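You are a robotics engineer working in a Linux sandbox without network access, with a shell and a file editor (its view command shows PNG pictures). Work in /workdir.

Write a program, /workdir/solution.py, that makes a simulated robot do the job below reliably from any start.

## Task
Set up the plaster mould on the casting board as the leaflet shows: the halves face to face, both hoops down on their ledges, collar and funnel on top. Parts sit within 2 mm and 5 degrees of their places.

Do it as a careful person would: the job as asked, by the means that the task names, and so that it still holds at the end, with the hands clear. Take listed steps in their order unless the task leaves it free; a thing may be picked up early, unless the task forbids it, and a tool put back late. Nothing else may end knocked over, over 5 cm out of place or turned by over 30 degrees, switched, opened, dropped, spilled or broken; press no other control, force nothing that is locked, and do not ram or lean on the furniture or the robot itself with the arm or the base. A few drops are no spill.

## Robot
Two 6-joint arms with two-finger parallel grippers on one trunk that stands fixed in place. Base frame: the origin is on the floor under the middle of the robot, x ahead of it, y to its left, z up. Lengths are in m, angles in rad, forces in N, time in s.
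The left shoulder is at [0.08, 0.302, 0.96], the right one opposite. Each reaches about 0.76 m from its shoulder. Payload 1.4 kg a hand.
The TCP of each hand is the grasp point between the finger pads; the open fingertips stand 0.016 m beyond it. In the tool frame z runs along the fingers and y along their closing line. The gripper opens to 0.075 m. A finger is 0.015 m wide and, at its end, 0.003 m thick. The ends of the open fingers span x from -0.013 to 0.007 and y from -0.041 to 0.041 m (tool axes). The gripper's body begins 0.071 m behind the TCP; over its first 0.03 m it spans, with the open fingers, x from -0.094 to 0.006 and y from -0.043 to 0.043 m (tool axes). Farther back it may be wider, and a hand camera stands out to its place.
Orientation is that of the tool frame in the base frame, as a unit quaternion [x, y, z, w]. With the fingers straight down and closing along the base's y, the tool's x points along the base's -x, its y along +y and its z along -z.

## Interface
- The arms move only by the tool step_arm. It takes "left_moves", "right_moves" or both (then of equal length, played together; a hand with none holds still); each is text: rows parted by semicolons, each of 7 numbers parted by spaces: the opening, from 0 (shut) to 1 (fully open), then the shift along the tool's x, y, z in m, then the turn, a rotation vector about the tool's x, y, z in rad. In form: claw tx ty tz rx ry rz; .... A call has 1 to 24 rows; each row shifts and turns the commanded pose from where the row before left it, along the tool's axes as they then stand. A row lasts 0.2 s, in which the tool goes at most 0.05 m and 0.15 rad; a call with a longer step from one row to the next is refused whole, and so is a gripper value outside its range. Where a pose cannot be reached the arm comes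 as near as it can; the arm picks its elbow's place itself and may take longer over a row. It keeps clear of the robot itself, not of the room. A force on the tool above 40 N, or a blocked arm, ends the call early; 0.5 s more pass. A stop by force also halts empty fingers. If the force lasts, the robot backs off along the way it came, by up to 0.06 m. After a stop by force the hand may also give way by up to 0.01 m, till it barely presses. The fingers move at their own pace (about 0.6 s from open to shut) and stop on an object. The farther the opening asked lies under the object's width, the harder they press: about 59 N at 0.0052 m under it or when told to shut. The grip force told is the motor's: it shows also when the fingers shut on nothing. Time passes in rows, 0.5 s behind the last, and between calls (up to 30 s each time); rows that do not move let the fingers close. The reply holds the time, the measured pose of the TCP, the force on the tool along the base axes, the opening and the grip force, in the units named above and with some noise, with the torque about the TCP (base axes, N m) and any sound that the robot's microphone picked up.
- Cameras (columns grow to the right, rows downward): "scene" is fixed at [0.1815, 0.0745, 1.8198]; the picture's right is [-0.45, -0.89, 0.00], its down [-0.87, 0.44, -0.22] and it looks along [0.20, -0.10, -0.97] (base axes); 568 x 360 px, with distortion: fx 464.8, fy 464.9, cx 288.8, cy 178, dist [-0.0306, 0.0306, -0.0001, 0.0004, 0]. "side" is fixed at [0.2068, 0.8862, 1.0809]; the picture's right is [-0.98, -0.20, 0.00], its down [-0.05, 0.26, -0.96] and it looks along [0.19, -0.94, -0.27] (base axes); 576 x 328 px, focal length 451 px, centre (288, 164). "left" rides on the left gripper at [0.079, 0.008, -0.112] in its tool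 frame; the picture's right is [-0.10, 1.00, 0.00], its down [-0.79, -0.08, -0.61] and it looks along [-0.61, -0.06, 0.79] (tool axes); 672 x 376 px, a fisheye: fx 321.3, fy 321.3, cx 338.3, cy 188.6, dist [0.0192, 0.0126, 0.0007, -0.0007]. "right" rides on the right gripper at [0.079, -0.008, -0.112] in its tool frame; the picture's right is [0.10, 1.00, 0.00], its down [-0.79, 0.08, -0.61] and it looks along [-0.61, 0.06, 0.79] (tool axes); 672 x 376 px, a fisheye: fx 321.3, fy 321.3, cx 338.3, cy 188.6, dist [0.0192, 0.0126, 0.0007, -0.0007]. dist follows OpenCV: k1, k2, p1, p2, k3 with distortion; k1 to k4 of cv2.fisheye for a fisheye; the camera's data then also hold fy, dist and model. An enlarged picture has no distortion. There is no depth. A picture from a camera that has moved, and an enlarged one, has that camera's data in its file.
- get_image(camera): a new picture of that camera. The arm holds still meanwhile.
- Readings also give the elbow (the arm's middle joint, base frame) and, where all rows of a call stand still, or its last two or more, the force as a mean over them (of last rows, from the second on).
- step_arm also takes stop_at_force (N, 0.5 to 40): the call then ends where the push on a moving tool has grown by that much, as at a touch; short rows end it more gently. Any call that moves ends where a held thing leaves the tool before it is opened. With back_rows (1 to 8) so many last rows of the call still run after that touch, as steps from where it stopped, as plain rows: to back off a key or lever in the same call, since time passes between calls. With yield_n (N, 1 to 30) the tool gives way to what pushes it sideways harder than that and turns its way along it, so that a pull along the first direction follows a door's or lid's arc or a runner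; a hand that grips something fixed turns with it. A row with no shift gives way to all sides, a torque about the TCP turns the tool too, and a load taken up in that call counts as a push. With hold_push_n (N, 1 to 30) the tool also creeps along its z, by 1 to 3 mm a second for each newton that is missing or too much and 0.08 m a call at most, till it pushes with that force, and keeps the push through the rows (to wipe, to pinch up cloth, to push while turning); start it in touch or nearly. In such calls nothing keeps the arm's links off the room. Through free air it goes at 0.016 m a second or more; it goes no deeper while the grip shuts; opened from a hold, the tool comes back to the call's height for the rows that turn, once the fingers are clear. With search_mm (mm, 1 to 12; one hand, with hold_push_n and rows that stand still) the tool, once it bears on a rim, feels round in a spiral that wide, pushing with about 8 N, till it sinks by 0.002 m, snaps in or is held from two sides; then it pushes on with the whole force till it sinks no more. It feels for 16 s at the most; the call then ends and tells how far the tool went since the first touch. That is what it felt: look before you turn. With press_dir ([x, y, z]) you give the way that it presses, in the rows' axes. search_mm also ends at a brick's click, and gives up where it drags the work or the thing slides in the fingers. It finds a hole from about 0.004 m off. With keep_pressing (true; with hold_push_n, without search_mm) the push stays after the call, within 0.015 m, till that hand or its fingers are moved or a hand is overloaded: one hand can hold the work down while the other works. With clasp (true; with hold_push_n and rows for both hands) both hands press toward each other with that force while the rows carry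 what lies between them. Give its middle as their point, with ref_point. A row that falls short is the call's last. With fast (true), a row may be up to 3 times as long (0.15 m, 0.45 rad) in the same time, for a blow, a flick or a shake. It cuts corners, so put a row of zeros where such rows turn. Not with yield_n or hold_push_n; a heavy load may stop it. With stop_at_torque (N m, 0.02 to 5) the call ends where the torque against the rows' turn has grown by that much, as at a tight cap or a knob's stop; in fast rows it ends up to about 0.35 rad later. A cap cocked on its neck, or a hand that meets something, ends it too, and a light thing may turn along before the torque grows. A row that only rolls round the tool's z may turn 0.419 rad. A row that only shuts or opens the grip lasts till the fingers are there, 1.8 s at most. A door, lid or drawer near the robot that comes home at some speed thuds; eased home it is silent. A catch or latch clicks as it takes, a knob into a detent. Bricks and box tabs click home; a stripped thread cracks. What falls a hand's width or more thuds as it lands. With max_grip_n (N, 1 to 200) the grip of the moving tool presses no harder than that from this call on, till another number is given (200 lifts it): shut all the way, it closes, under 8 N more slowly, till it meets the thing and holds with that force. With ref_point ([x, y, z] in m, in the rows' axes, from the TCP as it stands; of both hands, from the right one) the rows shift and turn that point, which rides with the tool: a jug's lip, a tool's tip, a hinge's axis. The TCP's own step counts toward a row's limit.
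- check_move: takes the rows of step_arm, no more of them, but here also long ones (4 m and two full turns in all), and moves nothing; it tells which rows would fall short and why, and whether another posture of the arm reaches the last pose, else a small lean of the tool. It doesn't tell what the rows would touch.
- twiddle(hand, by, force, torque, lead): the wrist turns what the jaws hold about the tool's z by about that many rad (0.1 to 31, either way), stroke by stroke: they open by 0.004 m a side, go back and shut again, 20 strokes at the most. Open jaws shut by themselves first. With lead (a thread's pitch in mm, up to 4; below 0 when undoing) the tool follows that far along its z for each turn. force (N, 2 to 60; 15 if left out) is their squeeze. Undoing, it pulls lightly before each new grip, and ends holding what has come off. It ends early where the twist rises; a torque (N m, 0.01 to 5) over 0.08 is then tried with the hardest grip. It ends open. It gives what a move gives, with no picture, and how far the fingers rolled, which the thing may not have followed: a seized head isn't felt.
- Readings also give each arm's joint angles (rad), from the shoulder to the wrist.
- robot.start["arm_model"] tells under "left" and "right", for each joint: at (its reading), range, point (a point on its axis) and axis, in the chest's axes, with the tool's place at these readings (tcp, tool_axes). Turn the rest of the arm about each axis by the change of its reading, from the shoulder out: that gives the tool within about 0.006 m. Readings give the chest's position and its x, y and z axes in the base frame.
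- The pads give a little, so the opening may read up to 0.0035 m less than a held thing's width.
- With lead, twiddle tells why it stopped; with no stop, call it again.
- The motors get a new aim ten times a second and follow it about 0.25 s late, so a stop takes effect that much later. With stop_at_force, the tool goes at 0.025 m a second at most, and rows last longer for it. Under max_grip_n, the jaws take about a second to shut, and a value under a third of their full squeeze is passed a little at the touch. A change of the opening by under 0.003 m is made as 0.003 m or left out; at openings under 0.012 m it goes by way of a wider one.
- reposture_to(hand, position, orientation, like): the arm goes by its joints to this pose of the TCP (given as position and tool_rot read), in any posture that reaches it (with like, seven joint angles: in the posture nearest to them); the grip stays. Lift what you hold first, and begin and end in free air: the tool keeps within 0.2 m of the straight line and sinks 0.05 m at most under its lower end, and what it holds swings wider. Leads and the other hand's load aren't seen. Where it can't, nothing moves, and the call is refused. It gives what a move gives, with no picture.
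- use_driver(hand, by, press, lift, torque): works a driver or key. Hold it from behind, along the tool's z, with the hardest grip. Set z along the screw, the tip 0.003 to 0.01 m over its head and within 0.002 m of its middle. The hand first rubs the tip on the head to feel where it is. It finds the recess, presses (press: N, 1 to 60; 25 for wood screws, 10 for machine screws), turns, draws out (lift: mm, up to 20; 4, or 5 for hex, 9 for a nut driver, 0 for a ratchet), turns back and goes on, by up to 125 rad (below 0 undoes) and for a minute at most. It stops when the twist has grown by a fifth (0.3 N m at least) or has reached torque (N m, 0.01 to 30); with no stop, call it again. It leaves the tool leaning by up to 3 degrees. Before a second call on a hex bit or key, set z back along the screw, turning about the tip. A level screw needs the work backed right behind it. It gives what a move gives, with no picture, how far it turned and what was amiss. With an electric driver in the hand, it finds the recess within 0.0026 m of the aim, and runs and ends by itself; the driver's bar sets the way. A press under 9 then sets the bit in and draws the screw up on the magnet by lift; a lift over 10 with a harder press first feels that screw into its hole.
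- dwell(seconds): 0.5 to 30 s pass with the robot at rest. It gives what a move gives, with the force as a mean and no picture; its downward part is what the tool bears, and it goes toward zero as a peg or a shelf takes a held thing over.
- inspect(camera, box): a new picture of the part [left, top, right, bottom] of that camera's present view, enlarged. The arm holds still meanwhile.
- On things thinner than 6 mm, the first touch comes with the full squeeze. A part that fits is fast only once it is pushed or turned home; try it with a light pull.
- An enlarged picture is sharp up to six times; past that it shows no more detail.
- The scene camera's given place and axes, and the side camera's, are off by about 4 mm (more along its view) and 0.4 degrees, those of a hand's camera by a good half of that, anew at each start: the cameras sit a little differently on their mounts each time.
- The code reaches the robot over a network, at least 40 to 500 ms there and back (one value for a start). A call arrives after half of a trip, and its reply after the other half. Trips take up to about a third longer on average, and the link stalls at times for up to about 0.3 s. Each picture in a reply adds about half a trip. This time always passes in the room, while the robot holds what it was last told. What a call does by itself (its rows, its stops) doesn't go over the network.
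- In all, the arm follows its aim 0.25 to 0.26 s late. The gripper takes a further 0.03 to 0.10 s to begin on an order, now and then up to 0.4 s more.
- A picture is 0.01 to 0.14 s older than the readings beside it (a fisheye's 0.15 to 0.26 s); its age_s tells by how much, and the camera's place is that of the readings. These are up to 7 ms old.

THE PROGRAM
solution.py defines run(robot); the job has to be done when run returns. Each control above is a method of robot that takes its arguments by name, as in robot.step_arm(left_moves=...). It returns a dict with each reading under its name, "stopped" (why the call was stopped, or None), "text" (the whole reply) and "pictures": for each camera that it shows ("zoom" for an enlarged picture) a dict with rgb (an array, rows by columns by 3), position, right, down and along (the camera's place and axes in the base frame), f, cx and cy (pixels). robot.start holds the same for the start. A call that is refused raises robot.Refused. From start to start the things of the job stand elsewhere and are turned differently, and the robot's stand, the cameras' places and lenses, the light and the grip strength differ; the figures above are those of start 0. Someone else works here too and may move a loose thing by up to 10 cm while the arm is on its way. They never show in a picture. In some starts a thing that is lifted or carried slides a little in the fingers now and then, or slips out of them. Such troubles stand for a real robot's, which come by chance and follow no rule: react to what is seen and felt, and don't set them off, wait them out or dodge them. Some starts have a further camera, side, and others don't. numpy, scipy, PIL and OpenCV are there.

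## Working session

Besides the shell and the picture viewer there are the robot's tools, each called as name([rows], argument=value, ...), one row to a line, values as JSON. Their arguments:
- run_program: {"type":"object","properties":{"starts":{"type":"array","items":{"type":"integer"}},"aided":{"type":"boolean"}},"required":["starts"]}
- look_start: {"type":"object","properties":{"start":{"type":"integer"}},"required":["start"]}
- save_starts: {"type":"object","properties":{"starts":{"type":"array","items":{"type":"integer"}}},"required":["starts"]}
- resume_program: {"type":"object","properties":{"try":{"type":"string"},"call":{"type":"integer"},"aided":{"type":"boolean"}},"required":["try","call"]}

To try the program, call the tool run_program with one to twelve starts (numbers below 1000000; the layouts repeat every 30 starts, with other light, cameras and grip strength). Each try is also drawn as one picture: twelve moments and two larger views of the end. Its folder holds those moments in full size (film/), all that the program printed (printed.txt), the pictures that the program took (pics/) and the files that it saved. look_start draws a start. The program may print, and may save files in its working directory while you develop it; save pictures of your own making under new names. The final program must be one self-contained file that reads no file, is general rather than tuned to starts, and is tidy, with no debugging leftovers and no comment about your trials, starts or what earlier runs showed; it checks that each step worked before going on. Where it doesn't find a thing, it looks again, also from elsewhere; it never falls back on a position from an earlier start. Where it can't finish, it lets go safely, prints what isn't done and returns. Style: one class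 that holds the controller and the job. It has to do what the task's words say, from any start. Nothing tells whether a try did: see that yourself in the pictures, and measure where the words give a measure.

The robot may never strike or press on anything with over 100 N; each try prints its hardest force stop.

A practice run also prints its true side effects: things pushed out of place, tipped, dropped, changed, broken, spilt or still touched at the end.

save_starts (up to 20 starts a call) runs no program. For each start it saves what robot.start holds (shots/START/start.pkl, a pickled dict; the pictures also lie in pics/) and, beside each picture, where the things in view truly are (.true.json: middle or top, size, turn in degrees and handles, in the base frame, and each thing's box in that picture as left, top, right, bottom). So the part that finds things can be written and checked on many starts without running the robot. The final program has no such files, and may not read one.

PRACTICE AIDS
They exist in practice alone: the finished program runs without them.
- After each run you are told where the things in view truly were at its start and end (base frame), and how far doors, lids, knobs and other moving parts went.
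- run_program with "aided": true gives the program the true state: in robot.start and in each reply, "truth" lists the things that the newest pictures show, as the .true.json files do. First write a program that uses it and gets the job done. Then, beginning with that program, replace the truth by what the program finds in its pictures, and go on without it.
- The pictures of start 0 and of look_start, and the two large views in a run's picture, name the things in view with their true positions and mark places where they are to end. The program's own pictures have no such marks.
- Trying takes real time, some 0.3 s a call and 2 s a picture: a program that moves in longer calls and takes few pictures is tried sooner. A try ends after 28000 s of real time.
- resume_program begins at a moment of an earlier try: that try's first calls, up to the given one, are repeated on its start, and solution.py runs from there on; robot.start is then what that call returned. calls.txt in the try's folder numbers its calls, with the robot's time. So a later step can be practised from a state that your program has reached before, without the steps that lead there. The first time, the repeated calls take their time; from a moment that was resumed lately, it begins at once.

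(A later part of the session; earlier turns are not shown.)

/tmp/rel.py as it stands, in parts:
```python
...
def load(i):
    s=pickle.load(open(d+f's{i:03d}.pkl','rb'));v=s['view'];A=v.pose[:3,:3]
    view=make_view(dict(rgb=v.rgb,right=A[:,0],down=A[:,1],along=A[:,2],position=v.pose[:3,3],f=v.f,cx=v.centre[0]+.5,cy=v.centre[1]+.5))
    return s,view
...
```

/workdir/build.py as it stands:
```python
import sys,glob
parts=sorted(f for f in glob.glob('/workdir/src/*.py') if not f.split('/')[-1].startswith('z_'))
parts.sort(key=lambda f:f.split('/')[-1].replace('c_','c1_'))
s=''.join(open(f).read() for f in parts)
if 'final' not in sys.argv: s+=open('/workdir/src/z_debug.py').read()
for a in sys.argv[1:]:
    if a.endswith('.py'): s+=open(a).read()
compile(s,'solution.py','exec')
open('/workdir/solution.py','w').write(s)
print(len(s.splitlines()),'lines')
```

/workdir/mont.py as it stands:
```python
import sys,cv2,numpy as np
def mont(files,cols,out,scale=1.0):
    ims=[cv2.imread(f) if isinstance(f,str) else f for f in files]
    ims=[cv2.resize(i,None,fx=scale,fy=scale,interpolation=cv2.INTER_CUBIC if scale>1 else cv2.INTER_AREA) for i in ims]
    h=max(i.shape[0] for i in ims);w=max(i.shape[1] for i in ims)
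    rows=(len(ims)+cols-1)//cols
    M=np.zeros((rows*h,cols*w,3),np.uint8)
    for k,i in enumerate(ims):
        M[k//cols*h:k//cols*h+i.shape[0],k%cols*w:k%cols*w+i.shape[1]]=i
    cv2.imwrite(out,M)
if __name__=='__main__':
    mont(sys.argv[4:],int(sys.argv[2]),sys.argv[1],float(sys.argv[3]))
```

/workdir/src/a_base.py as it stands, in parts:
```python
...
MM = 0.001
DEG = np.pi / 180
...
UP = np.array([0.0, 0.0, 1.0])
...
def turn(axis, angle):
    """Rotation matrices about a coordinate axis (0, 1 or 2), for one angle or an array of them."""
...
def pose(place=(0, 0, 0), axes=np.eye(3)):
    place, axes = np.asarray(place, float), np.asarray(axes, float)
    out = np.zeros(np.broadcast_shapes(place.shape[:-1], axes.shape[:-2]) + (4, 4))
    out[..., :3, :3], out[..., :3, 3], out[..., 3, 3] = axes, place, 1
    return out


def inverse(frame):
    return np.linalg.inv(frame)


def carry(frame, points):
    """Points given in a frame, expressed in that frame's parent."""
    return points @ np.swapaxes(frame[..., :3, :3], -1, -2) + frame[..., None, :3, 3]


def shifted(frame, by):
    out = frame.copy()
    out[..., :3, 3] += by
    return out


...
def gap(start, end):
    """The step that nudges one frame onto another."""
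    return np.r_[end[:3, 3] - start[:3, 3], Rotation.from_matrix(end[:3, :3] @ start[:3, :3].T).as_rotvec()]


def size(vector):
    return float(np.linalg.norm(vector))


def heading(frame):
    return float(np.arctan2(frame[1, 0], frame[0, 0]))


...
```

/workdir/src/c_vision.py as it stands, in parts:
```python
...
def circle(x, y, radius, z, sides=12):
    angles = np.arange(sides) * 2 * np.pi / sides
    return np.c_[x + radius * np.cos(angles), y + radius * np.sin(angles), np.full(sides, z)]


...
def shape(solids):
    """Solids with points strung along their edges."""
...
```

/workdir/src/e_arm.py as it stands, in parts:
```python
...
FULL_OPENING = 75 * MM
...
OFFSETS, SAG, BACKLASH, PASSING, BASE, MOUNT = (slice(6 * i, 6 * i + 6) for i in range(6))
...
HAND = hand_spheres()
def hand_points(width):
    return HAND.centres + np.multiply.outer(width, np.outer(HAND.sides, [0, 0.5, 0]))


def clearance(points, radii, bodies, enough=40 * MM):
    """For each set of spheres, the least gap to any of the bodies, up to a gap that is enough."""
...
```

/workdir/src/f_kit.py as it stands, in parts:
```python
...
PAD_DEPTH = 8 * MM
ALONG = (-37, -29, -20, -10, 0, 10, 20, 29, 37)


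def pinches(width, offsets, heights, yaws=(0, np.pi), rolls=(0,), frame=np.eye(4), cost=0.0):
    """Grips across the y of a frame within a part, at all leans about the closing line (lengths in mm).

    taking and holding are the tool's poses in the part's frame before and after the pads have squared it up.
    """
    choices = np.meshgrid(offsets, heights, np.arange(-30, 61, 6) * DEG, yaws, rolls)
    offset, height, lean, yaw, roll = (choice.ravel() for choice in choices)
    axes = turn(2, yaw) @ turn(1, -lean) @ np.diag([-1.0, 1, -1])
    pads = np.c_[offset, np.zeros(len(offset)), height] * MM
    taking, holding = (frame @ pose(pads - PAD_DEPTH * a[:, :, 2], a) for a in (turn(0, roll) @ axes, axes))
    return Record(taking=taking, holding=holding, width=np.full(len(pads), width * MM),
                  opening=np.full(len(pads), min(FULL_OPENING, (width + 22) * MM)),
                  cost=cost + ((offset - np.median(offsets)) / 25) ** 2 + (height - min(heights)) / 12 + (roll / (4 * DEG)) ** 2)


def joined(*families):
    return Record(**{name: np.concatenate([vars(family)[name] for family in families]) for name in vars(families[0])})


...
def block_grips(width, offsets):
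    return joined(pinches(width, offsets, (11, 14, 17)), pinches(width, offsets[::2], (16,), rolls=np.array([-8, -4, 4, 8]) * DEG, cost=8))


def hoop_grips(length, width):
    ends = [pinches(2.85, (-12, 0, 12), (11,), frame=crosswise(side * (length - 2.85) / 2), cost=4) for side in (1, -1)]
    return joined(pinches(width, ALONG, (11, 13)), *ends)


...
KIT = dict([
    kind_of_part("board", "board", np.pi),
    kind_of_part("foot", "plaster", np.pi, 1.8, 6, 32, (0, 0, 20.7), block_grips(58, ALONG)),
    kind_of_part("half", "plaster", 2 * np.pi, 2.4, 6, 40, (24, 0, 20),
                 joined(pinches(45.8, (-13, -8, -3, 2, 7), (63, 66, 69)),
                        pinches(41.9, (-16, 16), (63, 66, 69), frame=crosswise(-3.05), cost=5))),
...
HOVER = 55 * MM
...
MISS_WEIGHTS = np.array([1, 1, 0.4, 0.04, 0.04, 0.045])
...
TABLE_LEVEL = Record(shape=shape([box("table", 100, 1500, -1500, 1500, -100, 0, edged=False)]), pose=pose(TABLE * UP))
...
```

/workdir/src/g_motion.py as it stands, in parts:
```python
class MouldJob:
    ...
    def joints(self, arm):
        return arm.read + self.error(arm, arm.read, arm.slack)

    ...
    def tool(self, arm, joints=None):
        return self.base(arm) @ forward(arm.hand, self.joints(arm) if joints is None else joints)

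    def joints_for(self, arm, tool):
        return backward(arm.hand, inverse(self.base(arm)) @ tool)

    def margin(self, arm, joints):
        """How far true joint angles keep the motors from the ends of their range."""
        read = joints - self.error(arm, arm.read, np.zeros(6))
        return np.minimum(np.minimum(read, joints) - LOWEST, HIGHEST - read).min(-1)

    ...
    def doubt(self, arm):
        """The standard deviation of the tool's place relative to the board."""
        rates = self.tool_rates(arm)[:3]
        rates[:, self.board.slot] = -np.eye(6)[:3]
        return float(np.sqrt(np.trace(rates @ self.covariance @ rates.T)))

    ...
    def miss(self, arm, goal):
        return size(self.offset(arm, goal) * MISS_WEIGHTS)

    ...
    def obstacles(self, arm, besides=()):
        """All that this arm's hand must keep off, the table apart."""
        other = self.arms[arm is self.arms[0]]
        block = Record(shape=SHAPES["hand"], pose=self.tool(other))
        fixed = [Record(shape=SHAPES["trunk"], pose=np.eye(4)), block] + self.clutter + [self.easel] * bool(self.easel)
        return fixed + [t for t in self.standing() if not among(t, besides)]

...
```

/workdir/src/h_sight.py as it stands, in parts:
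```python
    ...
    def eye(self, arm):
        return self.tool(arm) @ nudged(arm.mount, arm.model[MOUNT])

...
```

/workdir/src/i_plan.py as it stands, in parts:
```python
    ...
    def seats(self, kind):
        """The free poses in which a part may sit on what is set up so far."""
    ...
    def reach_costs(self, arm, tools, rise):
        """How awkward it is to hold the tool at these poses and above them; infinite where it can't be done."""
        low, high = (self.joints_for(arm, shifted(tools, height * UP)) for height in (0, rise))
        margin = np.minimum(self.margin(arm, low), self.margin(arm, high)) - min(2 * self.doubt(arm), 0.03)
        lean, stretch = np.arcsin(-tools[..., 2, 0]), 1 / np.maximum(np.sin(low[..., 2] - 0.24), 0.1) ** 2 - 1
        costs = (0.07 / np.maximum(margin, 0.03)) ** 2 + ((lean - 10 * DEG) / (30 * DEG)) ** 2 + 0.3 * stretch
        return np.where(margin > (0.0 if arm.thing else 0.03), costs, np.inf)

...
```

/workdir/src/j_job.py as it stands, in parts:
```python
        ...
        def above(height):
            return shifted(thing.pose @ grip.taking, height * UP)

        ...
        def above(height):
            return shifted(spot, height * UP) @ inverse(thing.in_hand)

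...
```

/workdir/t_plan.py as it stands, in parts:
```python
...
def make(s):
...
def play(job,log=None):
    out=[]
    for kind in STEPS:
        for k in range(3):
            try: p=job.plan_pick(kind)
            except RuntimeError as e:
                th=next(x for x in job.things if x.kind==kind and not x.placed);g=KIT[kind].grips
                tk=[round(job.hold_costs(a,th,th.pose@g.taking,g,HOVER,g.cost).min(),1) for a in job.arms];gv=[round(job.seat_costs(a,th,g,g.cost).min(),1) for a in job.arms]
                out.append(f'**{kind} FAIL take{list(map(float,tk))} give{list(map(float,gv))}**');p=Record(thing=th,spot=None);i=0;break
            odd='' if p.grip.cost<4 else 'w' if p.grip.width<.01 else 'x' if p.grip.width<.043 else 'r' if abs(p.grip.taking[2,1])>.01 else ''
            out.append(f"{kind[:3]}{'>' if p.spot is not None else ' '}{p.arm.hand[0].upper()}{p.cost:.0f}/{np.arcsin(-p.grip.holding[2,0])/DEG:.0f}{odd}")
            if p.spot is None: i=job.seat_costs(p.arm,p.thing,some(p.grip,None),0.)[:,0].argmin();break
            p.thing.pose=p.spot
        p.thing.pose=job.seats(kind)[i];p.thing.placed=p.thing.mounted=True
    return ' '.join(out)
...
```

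```bash
cd /workdir && export OMP_NUM_THREADS=1 && cat > /tmp/q.py <<'EOF'
import sys; sys.path.insert(0,'/workdir')
from t_plan import *
np.set_printoptions(suppress=True,precision=3,linewidth=200)
for s,kind in ((2,'red'),(6,'foot'),(13,'red'),(8,'red'),(26,'red')):
    job=make(s);th=next(t for t in job.things if t.kind==kind);g=KIT[kind].grips
    print(s,kind,th.pose[:3,3],round(heading(th.pose)/DEG),'easel',job.easel.pose[:2,3],round(heading(job.easel.pose)/DEG))
    for t in job.things:
        if t is not th and size(t.pose[:2,3]-th.pose[:2,3])<.17: print('    near',t.kind,t.pose[:2,3],round(heading(t.pose)/DEG))
    for a in job.arms:
        tools=th.pose@g.taking
        c=job.reach_costs(a,tools,HOVER)
        m0=job.margin(a,job.joints_for(a,tools));m1=job.margin(a,job.joints_for(a,shifted(tools,HOVER*UP)))
        print('  ',a.hand,'reachable',np.isfinite(c).sum(),'best margin low',m0.max().round(3),'both',np.minimum(m0,m1).max().round(3))
        idx=np.flatnonzero(np.isfinite(c))
        if len(idx):
            for b in job.obstacles(a,[th])+[TABLE_LEVEL]:
                sw=pose(np.outer(np.linspace(0,HOVER,4),UP))@tools[idx][:,None]
                cl=clearance(carry(sw,hand_points(g.opening[idx])[:,None]),HAND.radii,[b]).min(1)
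                if cl.min()<.003: print('       vs',getattr(b,'kind','?'),b.pose[:3,3],'best',cl.max().round(4),'ok',(cl>.003).sum())
EOF
python3 /tmp/q.py; python3 mont.py /tmp/a.png 2 1.3 shots/2/pics/000_scene.png shots/6/pics/000_scene.png shots/13/pics/000_scene.png shots/22/pics/000_scene.png
```

```text
2 red [0.605 0.184 0.75 ] -92 easel [0.683 0.122] -90
    near board [0.487 0.174] -89
    near half [0.546 0.025] -33
   left reachable 15 best margin low 1.224 both 1.224
       vs board [0.487 0.174 0.75 ] best 0.04 ok 7
       vs ? [0.   0.   0.75] best 0.0011 ok 0
   right reachable 0 best margin low -0.249 both -0.249
6 foot [0.641 0.11  0.75 ] -93 easel [0.716 0.046] -92
    near board [0.486 0.052] -89
   left reachable 0 best margin low -0.249 both -0.249
   right reachable 0 best margin low -0.249 both -0.249
13 red [0.615 0.308 0.75 ] -79 easel [0.749 0.08 ] -89
    near board [0.563 0.16 ] 91
    near blue [0.483 0.32 ] -93
   left reachable 15 best margin low 1.23 both 1.23
       vs board [0.563 0.16  0.75 ] best 0.04 ok 13
       vs blue [0.483 0.32  0.75 ] best 0.04 ok 12
       vs collar [0.417 0.177 0.75 ] best 0.04 ok 12
       vs ? [0.   0.   0.75] best 0.0011 ok 0
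   right reachable 0 best margin low -0.249 both -0.249
8 red [0.6   0.259 0.75 ] -90 easel [0.674 0.088] -87
    near blue [0.487 0.334] 106
   left reachable 17 best margin low 1.234 both 1.234
       vs blue [0.487 0.334 0.75 ] best 0.04 ok 14
       vs ? [0.   0.   0.75] best 0.0016 ok 0
   right reachable 0 best margin low -0.249 both -0.249
26 red [0.587 0.361 0.75 ] 98 easel [0.704 0.046] -92
    near blue [0.566 0.243] -99
   left reachable 18 best margin low 1.247 both 1.212
       vs ? [0.   0.   0.75] best 0.0016 ok 0
   right reachable 0 best margin low -0.249 both -0.249
```

View /tmp/a.png

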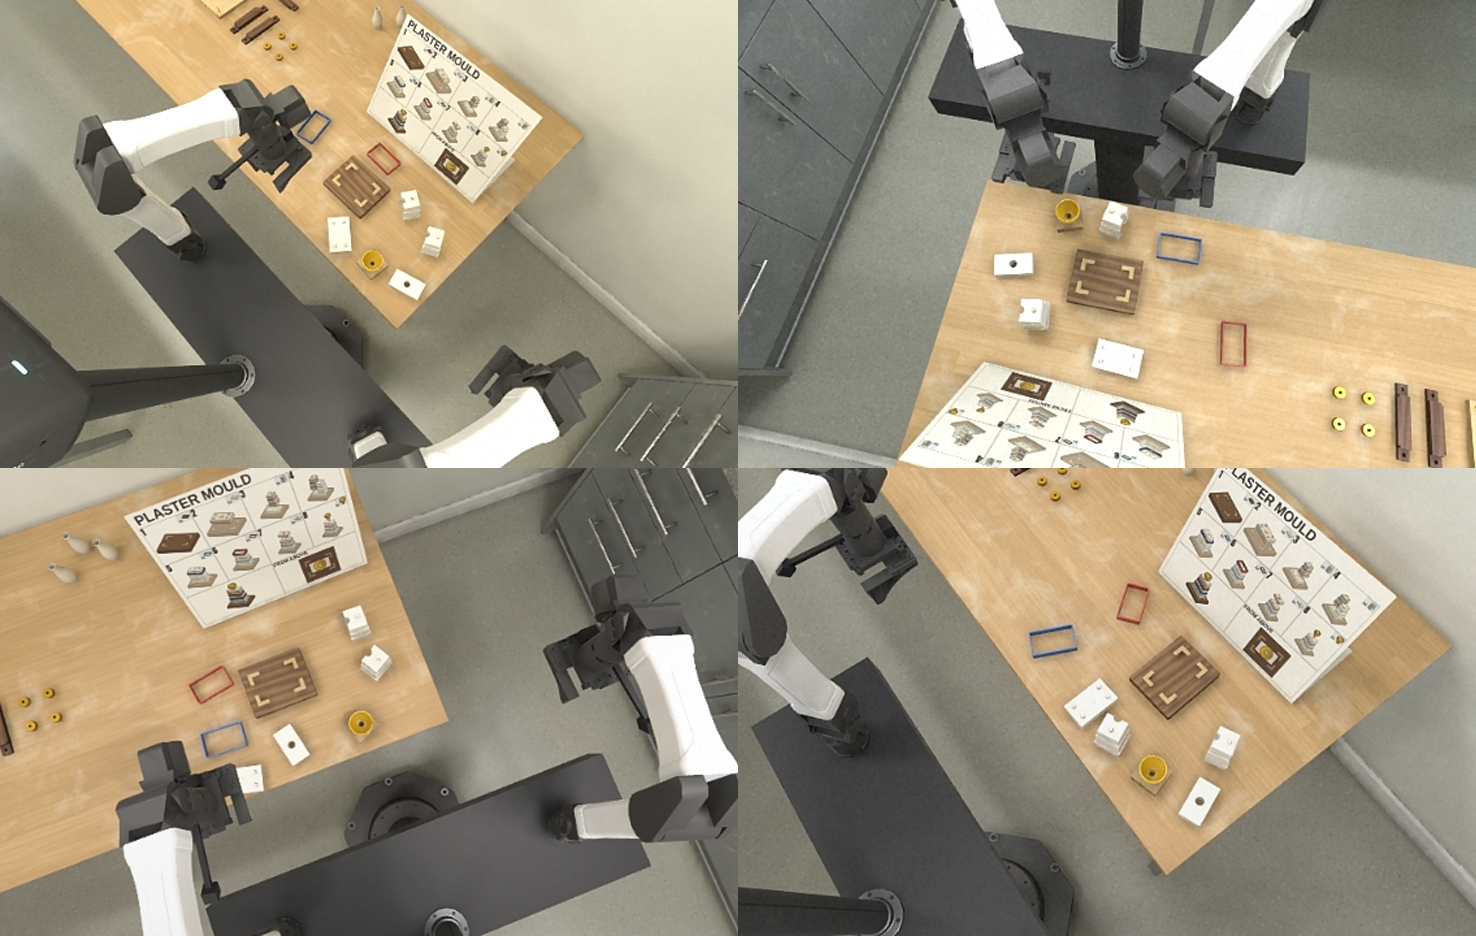

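```bash
cd /workdir && export OMP_NUM_THREADS=1 && python3 - <<'EOF'
p='/workdir/src/f_kit.py'; s=open(p).read()
old=s[s.index("def pinches"):s.index("def joined")]
new='''def pinches(width, offsets, heights, yaws=(0, np.pi), skews=(0,), frame=np.eye(4), cost=0.0):
    """Grips across the y of a frame within a part, at all leans about the closing line (lengths in mm).

    taking and holding are the tool's poses in the part's frame before and after the pads have squared it up.
    """
    choices = np.meshgrid(offsets, heights, np.arange(-30, 61, 6) * DEG, yaws, skews)
    offset, height, lean, yaw, skew = (choice.ravel() for choice in choices)
    axes = turn(2, yaw) @ turn(1, -lean) @ np.diag([-1.0, 1, -1])
    pads = np.c_[offset, np.zeros(len(offset)), height] * MM
    taking, holding = (frame @ pose(pads - PAD_DEPTH * a[:, :, 2], a) for a in (turn(2, skew) @ axes, axes))
    return Record(taking=taking, holding=holding, width=np.full(len(pads), width * MM),
                  opening=np.minimum(FULL_OPENING, (width + 22) * MM + np.abs(skew) * 0.04),
                  cost=cost + ((offset - np.median(offsets)) / 25) ** 2 + (height - min(heights)) / 12 + (skew / (4 * DEG)) ** 2)


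'''
s=s.replace(old,new)
s=s.replace("pinches(width, offsets[::2], (16,), rolls=np.array([-8, -4, 4, 8]) * DEG, cost=8))","pinches(width, offsets[::2], (15,), skews=SKEWS, cost=8))")
s=s.replace("ALONG = (","SKEWS = np.array([-20, -14, -7, 7, 14, 20]) * DEG\nALONG = (")
s=s.replace("pinches(2.85, (-12, 0, 12), (11,), frame","pinches(2.85, (-12, 0, 12), (12, 14.5), frame").replace("pinches(width, ALONG, (11, 13))","pinches(width, ALONG, (11, 13, 15))")
open(p,'w').write(s)
EOF
sed -i "s/'r' if abs(p.grip.taking\[2,1\])>.01 else ''/'s%d'%(size(gap(p.grip.taking,p.grip.holding)[3:])\/DEG+.5) if p.grip.cost>=8 else ''/" t_plan.py
python3 build.py final && python3 t_plan.py 2 6 13 22 8 26 5; python3 /tmp/q.py | sed -n 8,16p
```

```text
1618 lines
2 foo L1/12 hal L2/24 hal>R14/-0 hal L1/-0 blu L1/12 **red FAIL take[inf, inf] give[0.5, 3.6]** col L1/18 fun L1/18 4s
6 **foot FAIL take[inf, inf] give[0.7, 1.4]** hal L2/18 hal L7/60 blu L1/18 red L1/18 col R3/36 fun L1/24 3s
13 foo L2/-0 hal L10/30x hal>R24/36x hal L4/-18 blu L4/-18 red>L20/24w red L4/42 col L5/48 fun L1/24 3s
22 foo>L21/12 foo L6/48 hal L7/42 hal>L24/60 hal L6/54 blu L4/42 red L5/48 col>R16/12 col L5/48 fun L4/48 2s
8 foo L1/12 hal L4/36 hal>R13/18 hal L1/18 blu L1/18 red>L17/24w red L1/18 col L3/30 fun L1/24 3s
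26 foo L1/18 hal L2/18 hal>R19/24x hal L2/24 blu L2/18 red>L17/18w red L2/24 col R4/42 fun L1/24 3s
5 foo R2/30 hal R5/36 hal>R22/42x hal R2/30 blu>L14/6 blu R3/36 red>L17/42 red R3/36 col R3/36 fun R3/42 3s
6 foot [0.641 0.11  0.75 ] -93 easel [0.716 0.046] -92
    near board [0.486 0.052] -89
   left reachable 2 best margin low 0.413 both 0.384
       vs red [0.564 0.345 0.75 ] best -0.0002 ok 0
       vs ? [0.   0.   0.75] best -0.0016 ok 0
   right reachable 1 best margin low 0.095 both 0.088
       vs half [ 0.588 -0.076  0.75 ] best -0.0335 ok 0
       vs ? [0.   0.   0.75] best -0.0182 ok 0
13 red [0.615 0.308 0.75 ] -79 easel [0.749 0.08 ] -89
```

```bash
cd /workdir && export OMP_NUM_THREADS=1 && cat > /tmp/q2.py <<'EOF'
import sys; sys.path.insert(0,'/workdir')
from t_plan import *
np.set_printoptions(suppress=True,precision=3,linewidth=200)
for s,kind in ((2,'red'),):
    job=make(s);th=next(t for t in job.things if t.kind==kind);g=KIT[kind].grips
    job.things[2].pose=job.seats('foot')[0];job.things[2].mounted=True
    a=job.arms[0];tools=th.pose@g.taking;c=job.reach_costs(a,tools,HOVER)
    for i in np.flatnonzero(np.isfinite(c)):
        sw=pose(np.outer(np.linspace(0,HOVER,4),UP))@tools[i]
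        cl={getattr(b,'kind','?')+str(n):clearance(carry(sw,hand_points(g.opening[i])),HAND.radii,[b]).min() for n,b in enumerate(job.obstacles(a,[th])+[TABLE_LEVEL])}
        print(g.taking[i,:3,3]/MM,round(np.arcsin(-g.taking[i,2,0])/DEG),c[i].round(1),{k:round(float(v/MM),1) for k,v in cl.items() if v<.02})
EOF
python3 /tmp/q2.py; python3 - <<'EOF'
import pickle
L=pickle.load(open('/workdir/layouts.pkl','rb'))
for t in L[6]:
    if 'foot' in t['name'] or 'collar' in t['name']: print(t)
EOF
```

```text
[44.075 -3.254 19.308] 24 0.8 {'?11': 1.6}
[44.075 -4.    18.928] 30 0.6 {'foot5': 12.6, '?11': 1.3}
[44.075 -4.702 18.472] 36 0.8 {'board3': 18.1, 'foot5': 0.7, '?11': 1.1}
[44.075 -5.353 17.945] 42 1.2 {'board3': 2.2, 'foot5': -12.5, '?11': 1.0}
[44.075 -5.945 17.353] 48 1.6 {'board3': -14.1, 'foot5': -11.1, '?11': 1.1}
[44.075 -6.472 16.702] 54 2.2 {'board3': -24.6, 'foot5': -9.6, '?11': -4.6}
[44.075 -6.928 16.   ] 60 2.8 {'board3': -22.9, 'foot5': -12.7, '?11': -21.2}
[ 44.075 -15.254  21.808] 24 0.6 {'?11': 4.1}
[ 44.075 -16.     21.428] 30 0.6 {'foot5': 15.1, '?11': 3.8}
[44.075 -3.254 21.808] 24 0.8 {'?11': 4.1}
[44.075 -4.    21.428] 30 0.7 {'foot5': 15.1, '?11': 3.8}
[44.075 -4.702 20.972] 36 0.8 {'foot5': 1.8, '?11': 3.6}
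[44.075 -5.353 20.445] 42 1.2 {'board3': 4.7, 'foot5': -10.0, '?11': 3.5}
[44.075 -5.945 19.853] 48 1.6 {'board3': -11.6, 'foot5': -11.1, '?11': 3.6}
[44.075 -6.472 19.202] 54 2.2 {'board3': -22.1, 'foot5': -9.6, '?11': -2.1}
[44.075 -6.928 18.5  ] 60 2.8 {'board3': -24.5, 'foot5': -12.7, '?11': -18.7}
[44.075  5.072 18.5  ] 60 2.8 {'board3': -24.5, 'foot5': -21.7, '?11': -18.7}
[-44.075 -14.472  19.608] 18 0.6 {'?11': 2.1}
[-44.075  -2.472  19.608] 18 1.4 {'?11': 2.1}
[-44.075  -3.254  19.308] 24 0.5 {'?11': 1.6}
[-44.075  -4.     18.928] 30 0.6 {'foot5': 15.8, '?11': 1.3}
[-44.075  -4.702  18.472] 36 0.8 {'board3': 18.1, 'foot5': 3.4, '?11': 1.1}
[-44.075  -5.353  17.945] 42 1.2 {'board3': 2.2, 'foot5': -11.0, '?11': 1.0}
[-44.075  -5.945  17.353] 48 1.6 {'board3': -14.1, 'foot5': -10.8, '?11': 1.1}
[-44.075  -6.472  16.702] 54 2.2 {'board3': -24.6, 'foot5': -10.8, '?11': -4.6}
[-44.075  -6.928  16.   ] 60 2.8 {'board3': -22.9, 'foot5': -10.8, '?11': -21.2}
[-44.075 -14.472  22.108] 18 0.6 {'?11': 4.6}
[-44.075 -15.254  21.808] 24 0.4 {'?11': 4.1}
[-44.075 -16.     21.428] 30 0.5 {'?11': 3.8}
[-44.075  -2.472  22.108] 18 1.6 {'?11': 4.6}
[-44.075  -3.254  21.808] 24 0.5 {'?11': 4.1}
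[-44.075  -4.     21.428] 30 0.6 {'foot5': 16.9, '?11': 3.8}
[-44.075  -4.702  20.972] 36 0.8 {'foot5': 5.9, '?11': 3.6}
[-44.075  -5.353  20.445] 42 1.2 {'board3': 4.7, 'foot5': -10.0, '?11': 3.5}
[-44.075  -5.945  19.853] 48 1.6 {'board3': -11.6, 'foot5': -10.8, '?11': 3.6}
[-44.075  -6.472  19.202] 54 2.2 {'board3': -22.1, 'foot5': -10.8, '?11': -2.1}
[-44.075  -6.928  18.5  ] 60 2.8 {'board3': -24.5, 'foot5': -10.8, '?11': -18.7}
[-44.075   5.072  18.5  ] 60 2.8 {'board3': -24.5, 'foot5': -11.4, '?11': -18.7}
{'name': 'plaster mould foot', 'centre': [0.641, 0.11, 0.763], 'size': [0.096, 0.058, 0.026], 'yaw': -93.0, 'tilt': 0, 'foot_top_z': [0.75, 0.776], 'box': [286, 256, 348, 287]}
{'name': 'plaster mould collar', 'centre': [0.489, -0.156, 0.76], 'size': [0.084, 0.046, 0.02], 'yaw': 104.0, 'tilt': 0, 'foot_top_z': [0.75, 0.77], 'box': [108, 187, 166, 230]}
```

```bash
cd /workdir && cat > src/z_debug.py <<'EOF'


import pickle, time, traceback
np.set_printoptions(suppress=True, linewidth=200, precision=2)
UN = np.array([MM] * 3 + [DEG] * 3)
SAVE = True


class Debug(MouldJob):
    shots = 0
    lags = []
    drawn = []

    def say(self, *a):
        print(f"[{self.reply['t']:6.1f}]", *a, flush=True)

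    def picture(self, camera, region):
        self.shots += 1
        self.drawn = []
        return super().picture(camera, region)

    def play(self, arm, aims):
        try:
            super().play(arm, aims)
        finally:
            for l in self.reply["text"].split("\n"):
                if not l.startswith(("t:", "left_", "right_", "chest", "left joints allow", "right joints allow")) and l.strip():
                    self.say("   >>", l[:200])

    def drive(self, arm, path, free=True):
        before, dr, start = arm.read.copy(), arm.drag.copy(), self.joints(arm)
        super().drive(arm, path, free)
        self.lags.append(dict(hand=arm.hand, before=before, start=start, path=np.array(path), aim=arm.aim.copy(), read=arm.read.copy(), drag=dr,
                              free=free, held=arm.thing and arm.thing.kind, now=self.joints(arm), t=self.reply['t']))

    def settle(self, arm, goal, *a, **k):
        n, m = len(self.lags), self.miss(arm, goal)
        super().settle(arm, goal, *a, **k)
        self.say(f"  settle {m/MM:.1f} -> {self.miss(arm, goal)/MM:.1f} in {len(self.lags)-n}", self.offset(arm, goal) / UN)

    def lower(self, arm, above, start, end, free=True):
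        n, glide, log = len(self.lags), self.glide, []

        def spy(arm, goal, *a):
            glide(arm, goal, *a)
            log.append("(%.1f %.1f %.1f)" % tuple(self.offset(arm, goal)[:3] / MM))
        self.glide = spy
        try:
            r = super().lower(arm, above, start, end, free)
        finally:
            del self.glide
            self.say(f"  lower {start/MM:.0f}->{end/MM:.0f}", " ".join(log), (self.offset(arm, above(end)) / UN)[3:], "j3 %.2f" % arm.read[2])
        return r

    def match(self, view, arm, subjects):
        r = super().match(view, arm, subjects)
        r.held = bool(subjects) and subjects[0].arm is not None
        return r

    def absorb(self, r):
        self.drawn.append(r.edges)
        super().absorb(r)

    def dump(self, v, arm, tag=""):
        im = np.ascontiguousarray(v.rgb[:, :, ::-1].astype(np.uint8))
        for e in self.drawn:
            for u, ok, o in zip(e.pixels, e.found, e.outline):
                cv2.circle(im, tuple(np.round(u * 8).astype(int)), 9, ((0, 200, 0) if o else (255, 120, 0)) if ok else ((0, 0, 255) if o else (255, 0, 255)), -1, cv2.LINE_AA, 3)
        cv2.imwrite(f"o{self.shots:03d}{tag}.jpg", im)

    def look(self, arm):
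        t0, c0 = self.tool(arm), time.time()
        h0 = arm.thing and arm.thing.in_hand
        state = SAVE and pickle.dumps(dict(arm=arm.hand, arms=self.arms, things=self.things, covariance=self.covariance, table=self.table, easel=self.easel, clutter=self.clutter))
        v = self.last_view = super().look(arm)
        self.say(f"  look#{self.shots} {time.time()-c0:.1f}s tool", gap(t0, self.tool(arm)) / UN, f"doubt {self.doubt(arm)/MM:.1f}",
                 " ".join(f"{t.kind}{'*' * bool(t.arm)}:{t.count}/{t.support:.2f}" for t in self.things if t.pose is not None and t.count >= 15),
                 *(["slid", gap(h0, arm.thing.in_hand) / UN] if arm.thing else []))
        self.dump(v, arm)
        if SAVE:
            import zlib
            open(f"s{self.shots:03d}.pkz", "wb").write(zlib.compress(state, 1))
        return v

    def identify(self, view, arm, thing, guesses, spread):
        super().identify(view, arm, thing, guesses, spread)
        self.say(f"  identify {thing.kind} {thing.count}/{thing.support:.2f} from first guess", gap(np.eye(4), inverse(guesses[0]) @ thing.pose) / UN)
        self.dump(view, arm, "i")

    def survey(self):
        super().survey()
        self.say("SURVEY", self.shots, "easel", self.easel and (self.easel.pose[:2, 3].round(3), round(heading(self.easel.pose) / DEG)), "clutter", [c.shape.middle[:2].round(2).tolist() for c in self.clutter])
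        self.say("   ", "; ".join(f"{t.kind} " + ("LOST" if t.pose is None else f"{t.pose[0,3]:.3f} {t.pose[1,3]:.3f} {heading(t.pose)/DEG:.0f}") for t in self.things))

    def adopt(self, group, frame, doubt):
        if self.surveyed:
            self.say("  adopt", group[0].thing.kind, frame[:2, 3].round(3).tolist(), round(heading(frame) / DEG))
        super().adopt(group, frame, doubt)

    def plan_pick(self, kind):
        t = time.time()
        p = super().plan_pick(kind)
        T = p.thing.pose @ p.grip.taking
        self.say(f"PLAN {p.thing.kind} {p.arm.hand} cost {p.cost:.1f} lean {np.arcsin(-T[2,0])/DEG:.0f} width {p.grip.width/MM:.0f} grip", p.grip.taking[:3, 3] / MM, "spot", None if p.spot is None else (p.spot[:2, 3], round(heading(p.spot) / DEG)), f"{time.time()-t:.1f}s")
        return p

    def pick(self, arm, thing, grip):
        super().pick(arm, thing, grip)
        self.say(f" picked width {arm.width/MM:.1f} force {self.reply[arm.hand + '_grip_force']} in-hand off", gap(inverse(grip.holding), thing.in_hand) / UN)

    def place(self, arm, index):
        self.say(" PLACE", arm.thing.kind, index)
        super().place(arm, index)

    def set_down(self, arm, spot):
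        self.say(" SET DOWN", arm.thing.kind, spot[:2, 3].round(3).tolist(), round(heading(spot) / DEG))
        super().set_down(arm, spot)

    def check_seat(self, arm, thing):
        seat = min(self.seats(thing.kind), key=lambda seat: size(gap(seat, thing.pose) * MISS_WEIGHTS))
        self.say("  released at", gap(np.eye(4), inverse(seat) @ thing.pose) / UN)
        super().check_seat(arm, thing)
        self.say(" SEATED", thing.kind)

    def attempt(self, step, *arguments):
        ok = super().attempt(step, *arguments)
        if not ok:
            self.say("  ^^^ widths", [a.width for a in self.arms], "tool", [self.tool(a)[:3, 3].round(3).tolist() for a in self.arms])
        return ok


def run(robot):
    job = Debug(robot)
    try:
        job.run()
    except Exception:
        print(traceback.format_exc())
    for arm in job.arms:
        print(arm.hand, "offsets", arm.model[OFFSETS] / DEG, "base", arm.model[BASE] / UN, "mount", arm.model[MOUNT] / UN, "drag", arm.drag)
    pickle.dump(job.lags, open("lags.pkl", "wb"))
EOF
python3 build.py; df -h /workdir | tail -1; du -sh runs
```

```text
1758 lines
/dev/vda        252G  2.2G   80G   3% /
660M	runs
```

run_program(starts=[14])

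```text
start 14: the program ran to its end; ended at 448 s after 329 calls; force stops 0; side effects: none; picture: runs/015_start14/film.png
truly, at the start (base frame, m): casting board middle [0.453, 0.025, 0.763], turned 29.0 degrees; plaster mould foot middle [0.375, 0.206, 0.763], turned -37.0 degrees; plaster mould half middle [0.476, -0.14, 0.793], turned 36.0 degrees; plaster mould half middle [0.576, -0.248, 0.793], turned 135.0 degrees; blue mould hoop middle [0.294, 0.037, 0.757], turned -107.0 degrees; red mould hoop middle [0.516, 0.199, 0.757], turned -121.0 degrees; plaster mould collar middle [0.398, -0.202, 0.76], turned 91.0 degrees; yellow funnel middle [0.301, -0.205, 0.781], turned -92.0 degrees; funnel holder middle [0.301, -0.205, 0.76], turned -92.0 degrees
truly, at the end (base frame, m): casting board middle [0.453, 0.025, 0.763], turned 29.0 degrees; plaster mould foot middle [0.454, 0.025, 0.783], turned 29.0 degrees; plaster mould half middle [0.475, 0.037, 0.833], turned 30.0 degrees; plaster mould half middle [0.433, 0.013, 0.833], turned -150.0 degrees; blue mould hoop middle [0.453, 0.024, 0.815], turned -150.0 degrees; red mould hoop middle [0.453, 0.025, 0.849], turned 30.0 degrees; plaster mould collar middle [0.453, 0.025, 0.88], turned -150.0 degrees; yellow funnel middle [0.453, 0.025, 0.9], turned -61.0 degrees; funnel holder middle [0.301, -0.202, 0.76], turned -92.0 degrees
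 0.] doubt 1.6 funnel*:52/0.73 slid [-0.31 -0.09 -0.21 -0.04  0.63  0.02]
[ 413.3]  picked width 51.2 force 32.0 in-hand off [-1.49 -0.09 -1.85 -0.04  0.69  0.02]
[ 413.3]  PLACE funnel 12
[ 418.3]   look#86 1.0s tool [ 0.23  0.04  0.53  0.01 -0.08 -0.01] doubt 0.7 board:17/0.80 half:22/0.84 half:22/0.84 blue:35/0.79 red:141/0.83 collar:76/0.96 funnel*:84/0.71 slid [-0.25 -0.11  0.78  0.04 -0.14 -0.03]
[ 421.0]   settle 2.3 -> 0.6 in 2 [0.44 0.14 0.65 0.06 0.17 0.11]
[ 423.6]   lower 32->18 (-0.8 0.2 -1.9) (0.5 -0.3 0.2) [-0.05  0.06  0.07] j3 1.39
[ 423.6]   look#87 1.0s tool [-0.11  0.16 -0.18  0.06  0.03  0.01] doubt 0.6 board:34/0.92 half:22/0.80 half:31/0.91 blue:86/0.88 red:173/0.91 collar:53/0.95 funnel*:87/0.74 slid [-0.54 -0.06  0.54  0.03 -0.43 -0.02]
[ 427.6]   lower 18->1 (0.5 0.5 0.9) (0.3 -0.0 1.2) (-0.5 -0.4 1.7) [-0.01  0.19 -0.08] j3 1.43
[ 427.6]   look#88 1.0s tool [-0.01 -0.06  0.37 -0.02 -0.01  0.01] doubt 0.5 board:107/0.97 foot:30/0.73 half:26/0.76 half:35/0.92 blue:146/0.85 red:180/0.94 collar:41/0.93 funnel*:66/0.96 slid [-0.49 -0.05  0.54  0.03 -0.43 -0.02]
[ 431.0]   settle 1.7 -> 1.4 in 3 [-1.06  0.67  1.01  0.36  0.49 -0.28]
[ 431.0]   look#89 0.9s tool [-0.08  0.01  0.05  0.02  0.02 -0.  ] doubt 0.5 board:51/0.93 foot:30/0.76 half:27/0.80 half:34/0.92 blue:144/0.90 red:181/0.85 collar:41/0.91 funnel*:69/0.96 slid [-0.31 -0.02  0.51  0.01 -0.27 -0.01]
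[ 434.3]   settle 2.1 -> 2.0 in 3 [-1.43  1.13 -0.91  0.61  0.84 -0.21]
[ 434.3]   look#90 0.9s tool [-0.03  0.08 -0.    0.03  0.01  0.  ] doubt 0.5 board:49/0.94 foot:28/0.74 half:27/0.80 half:38/0.93 blue:138/0.85 red:181/0.92 collar:42/0.93 funnel*:80/0.96 slid [-0.07 -0.02 -0.01 -0.   -0.15 -0.02]
[ 437.6]   settle 2.2 -> 2.2 in 3 [-1.6   1.14 -0.95  0.66  0.95 -0.22]
[ 440.8]   released at [ 0.83 -1.78  1.95 -1.05 -0.5   0.22]
[ 440.8]   look#91 0.9s tool [ 0.12  0.04  0.43 -0.02 -0.05  0.01] doubt 0.6 board:19/0.86 half:25/0.86 half:22/0.84 blue:40/0.79 red:140/0.95 collar:61/0.94 funnel:124/0.85
[ 440.8]   identify funnel 123/0.90 from first guess [-0.02 -0.13 -0.66  0.68  0.23  0.04]
[ 440.8]  SEATED funnel
The mould is set up.
left offsets [-0.29  0.02  0.11 -2.17 -2.74  0.37] base [-8.55  0.3   1.06  0.31 -0.88  0.61] mount [ 2.47  0.29 -0.06 -0.32  0.09  0.  ] drag [0.94 0.96 0.88 1.3  1.16 0.96]
right offsets [-1.13  0.59  0.28  0.57 -1.7   2.51] base [ 3.33 -4.94 -1.8  -0.09 -1.09  0.47] mount [ 0.78 -3.4  -1.02  0.07  0.28  0.02] drag [1.15 0.95 1.14 1.03 1.05 1.06]
```

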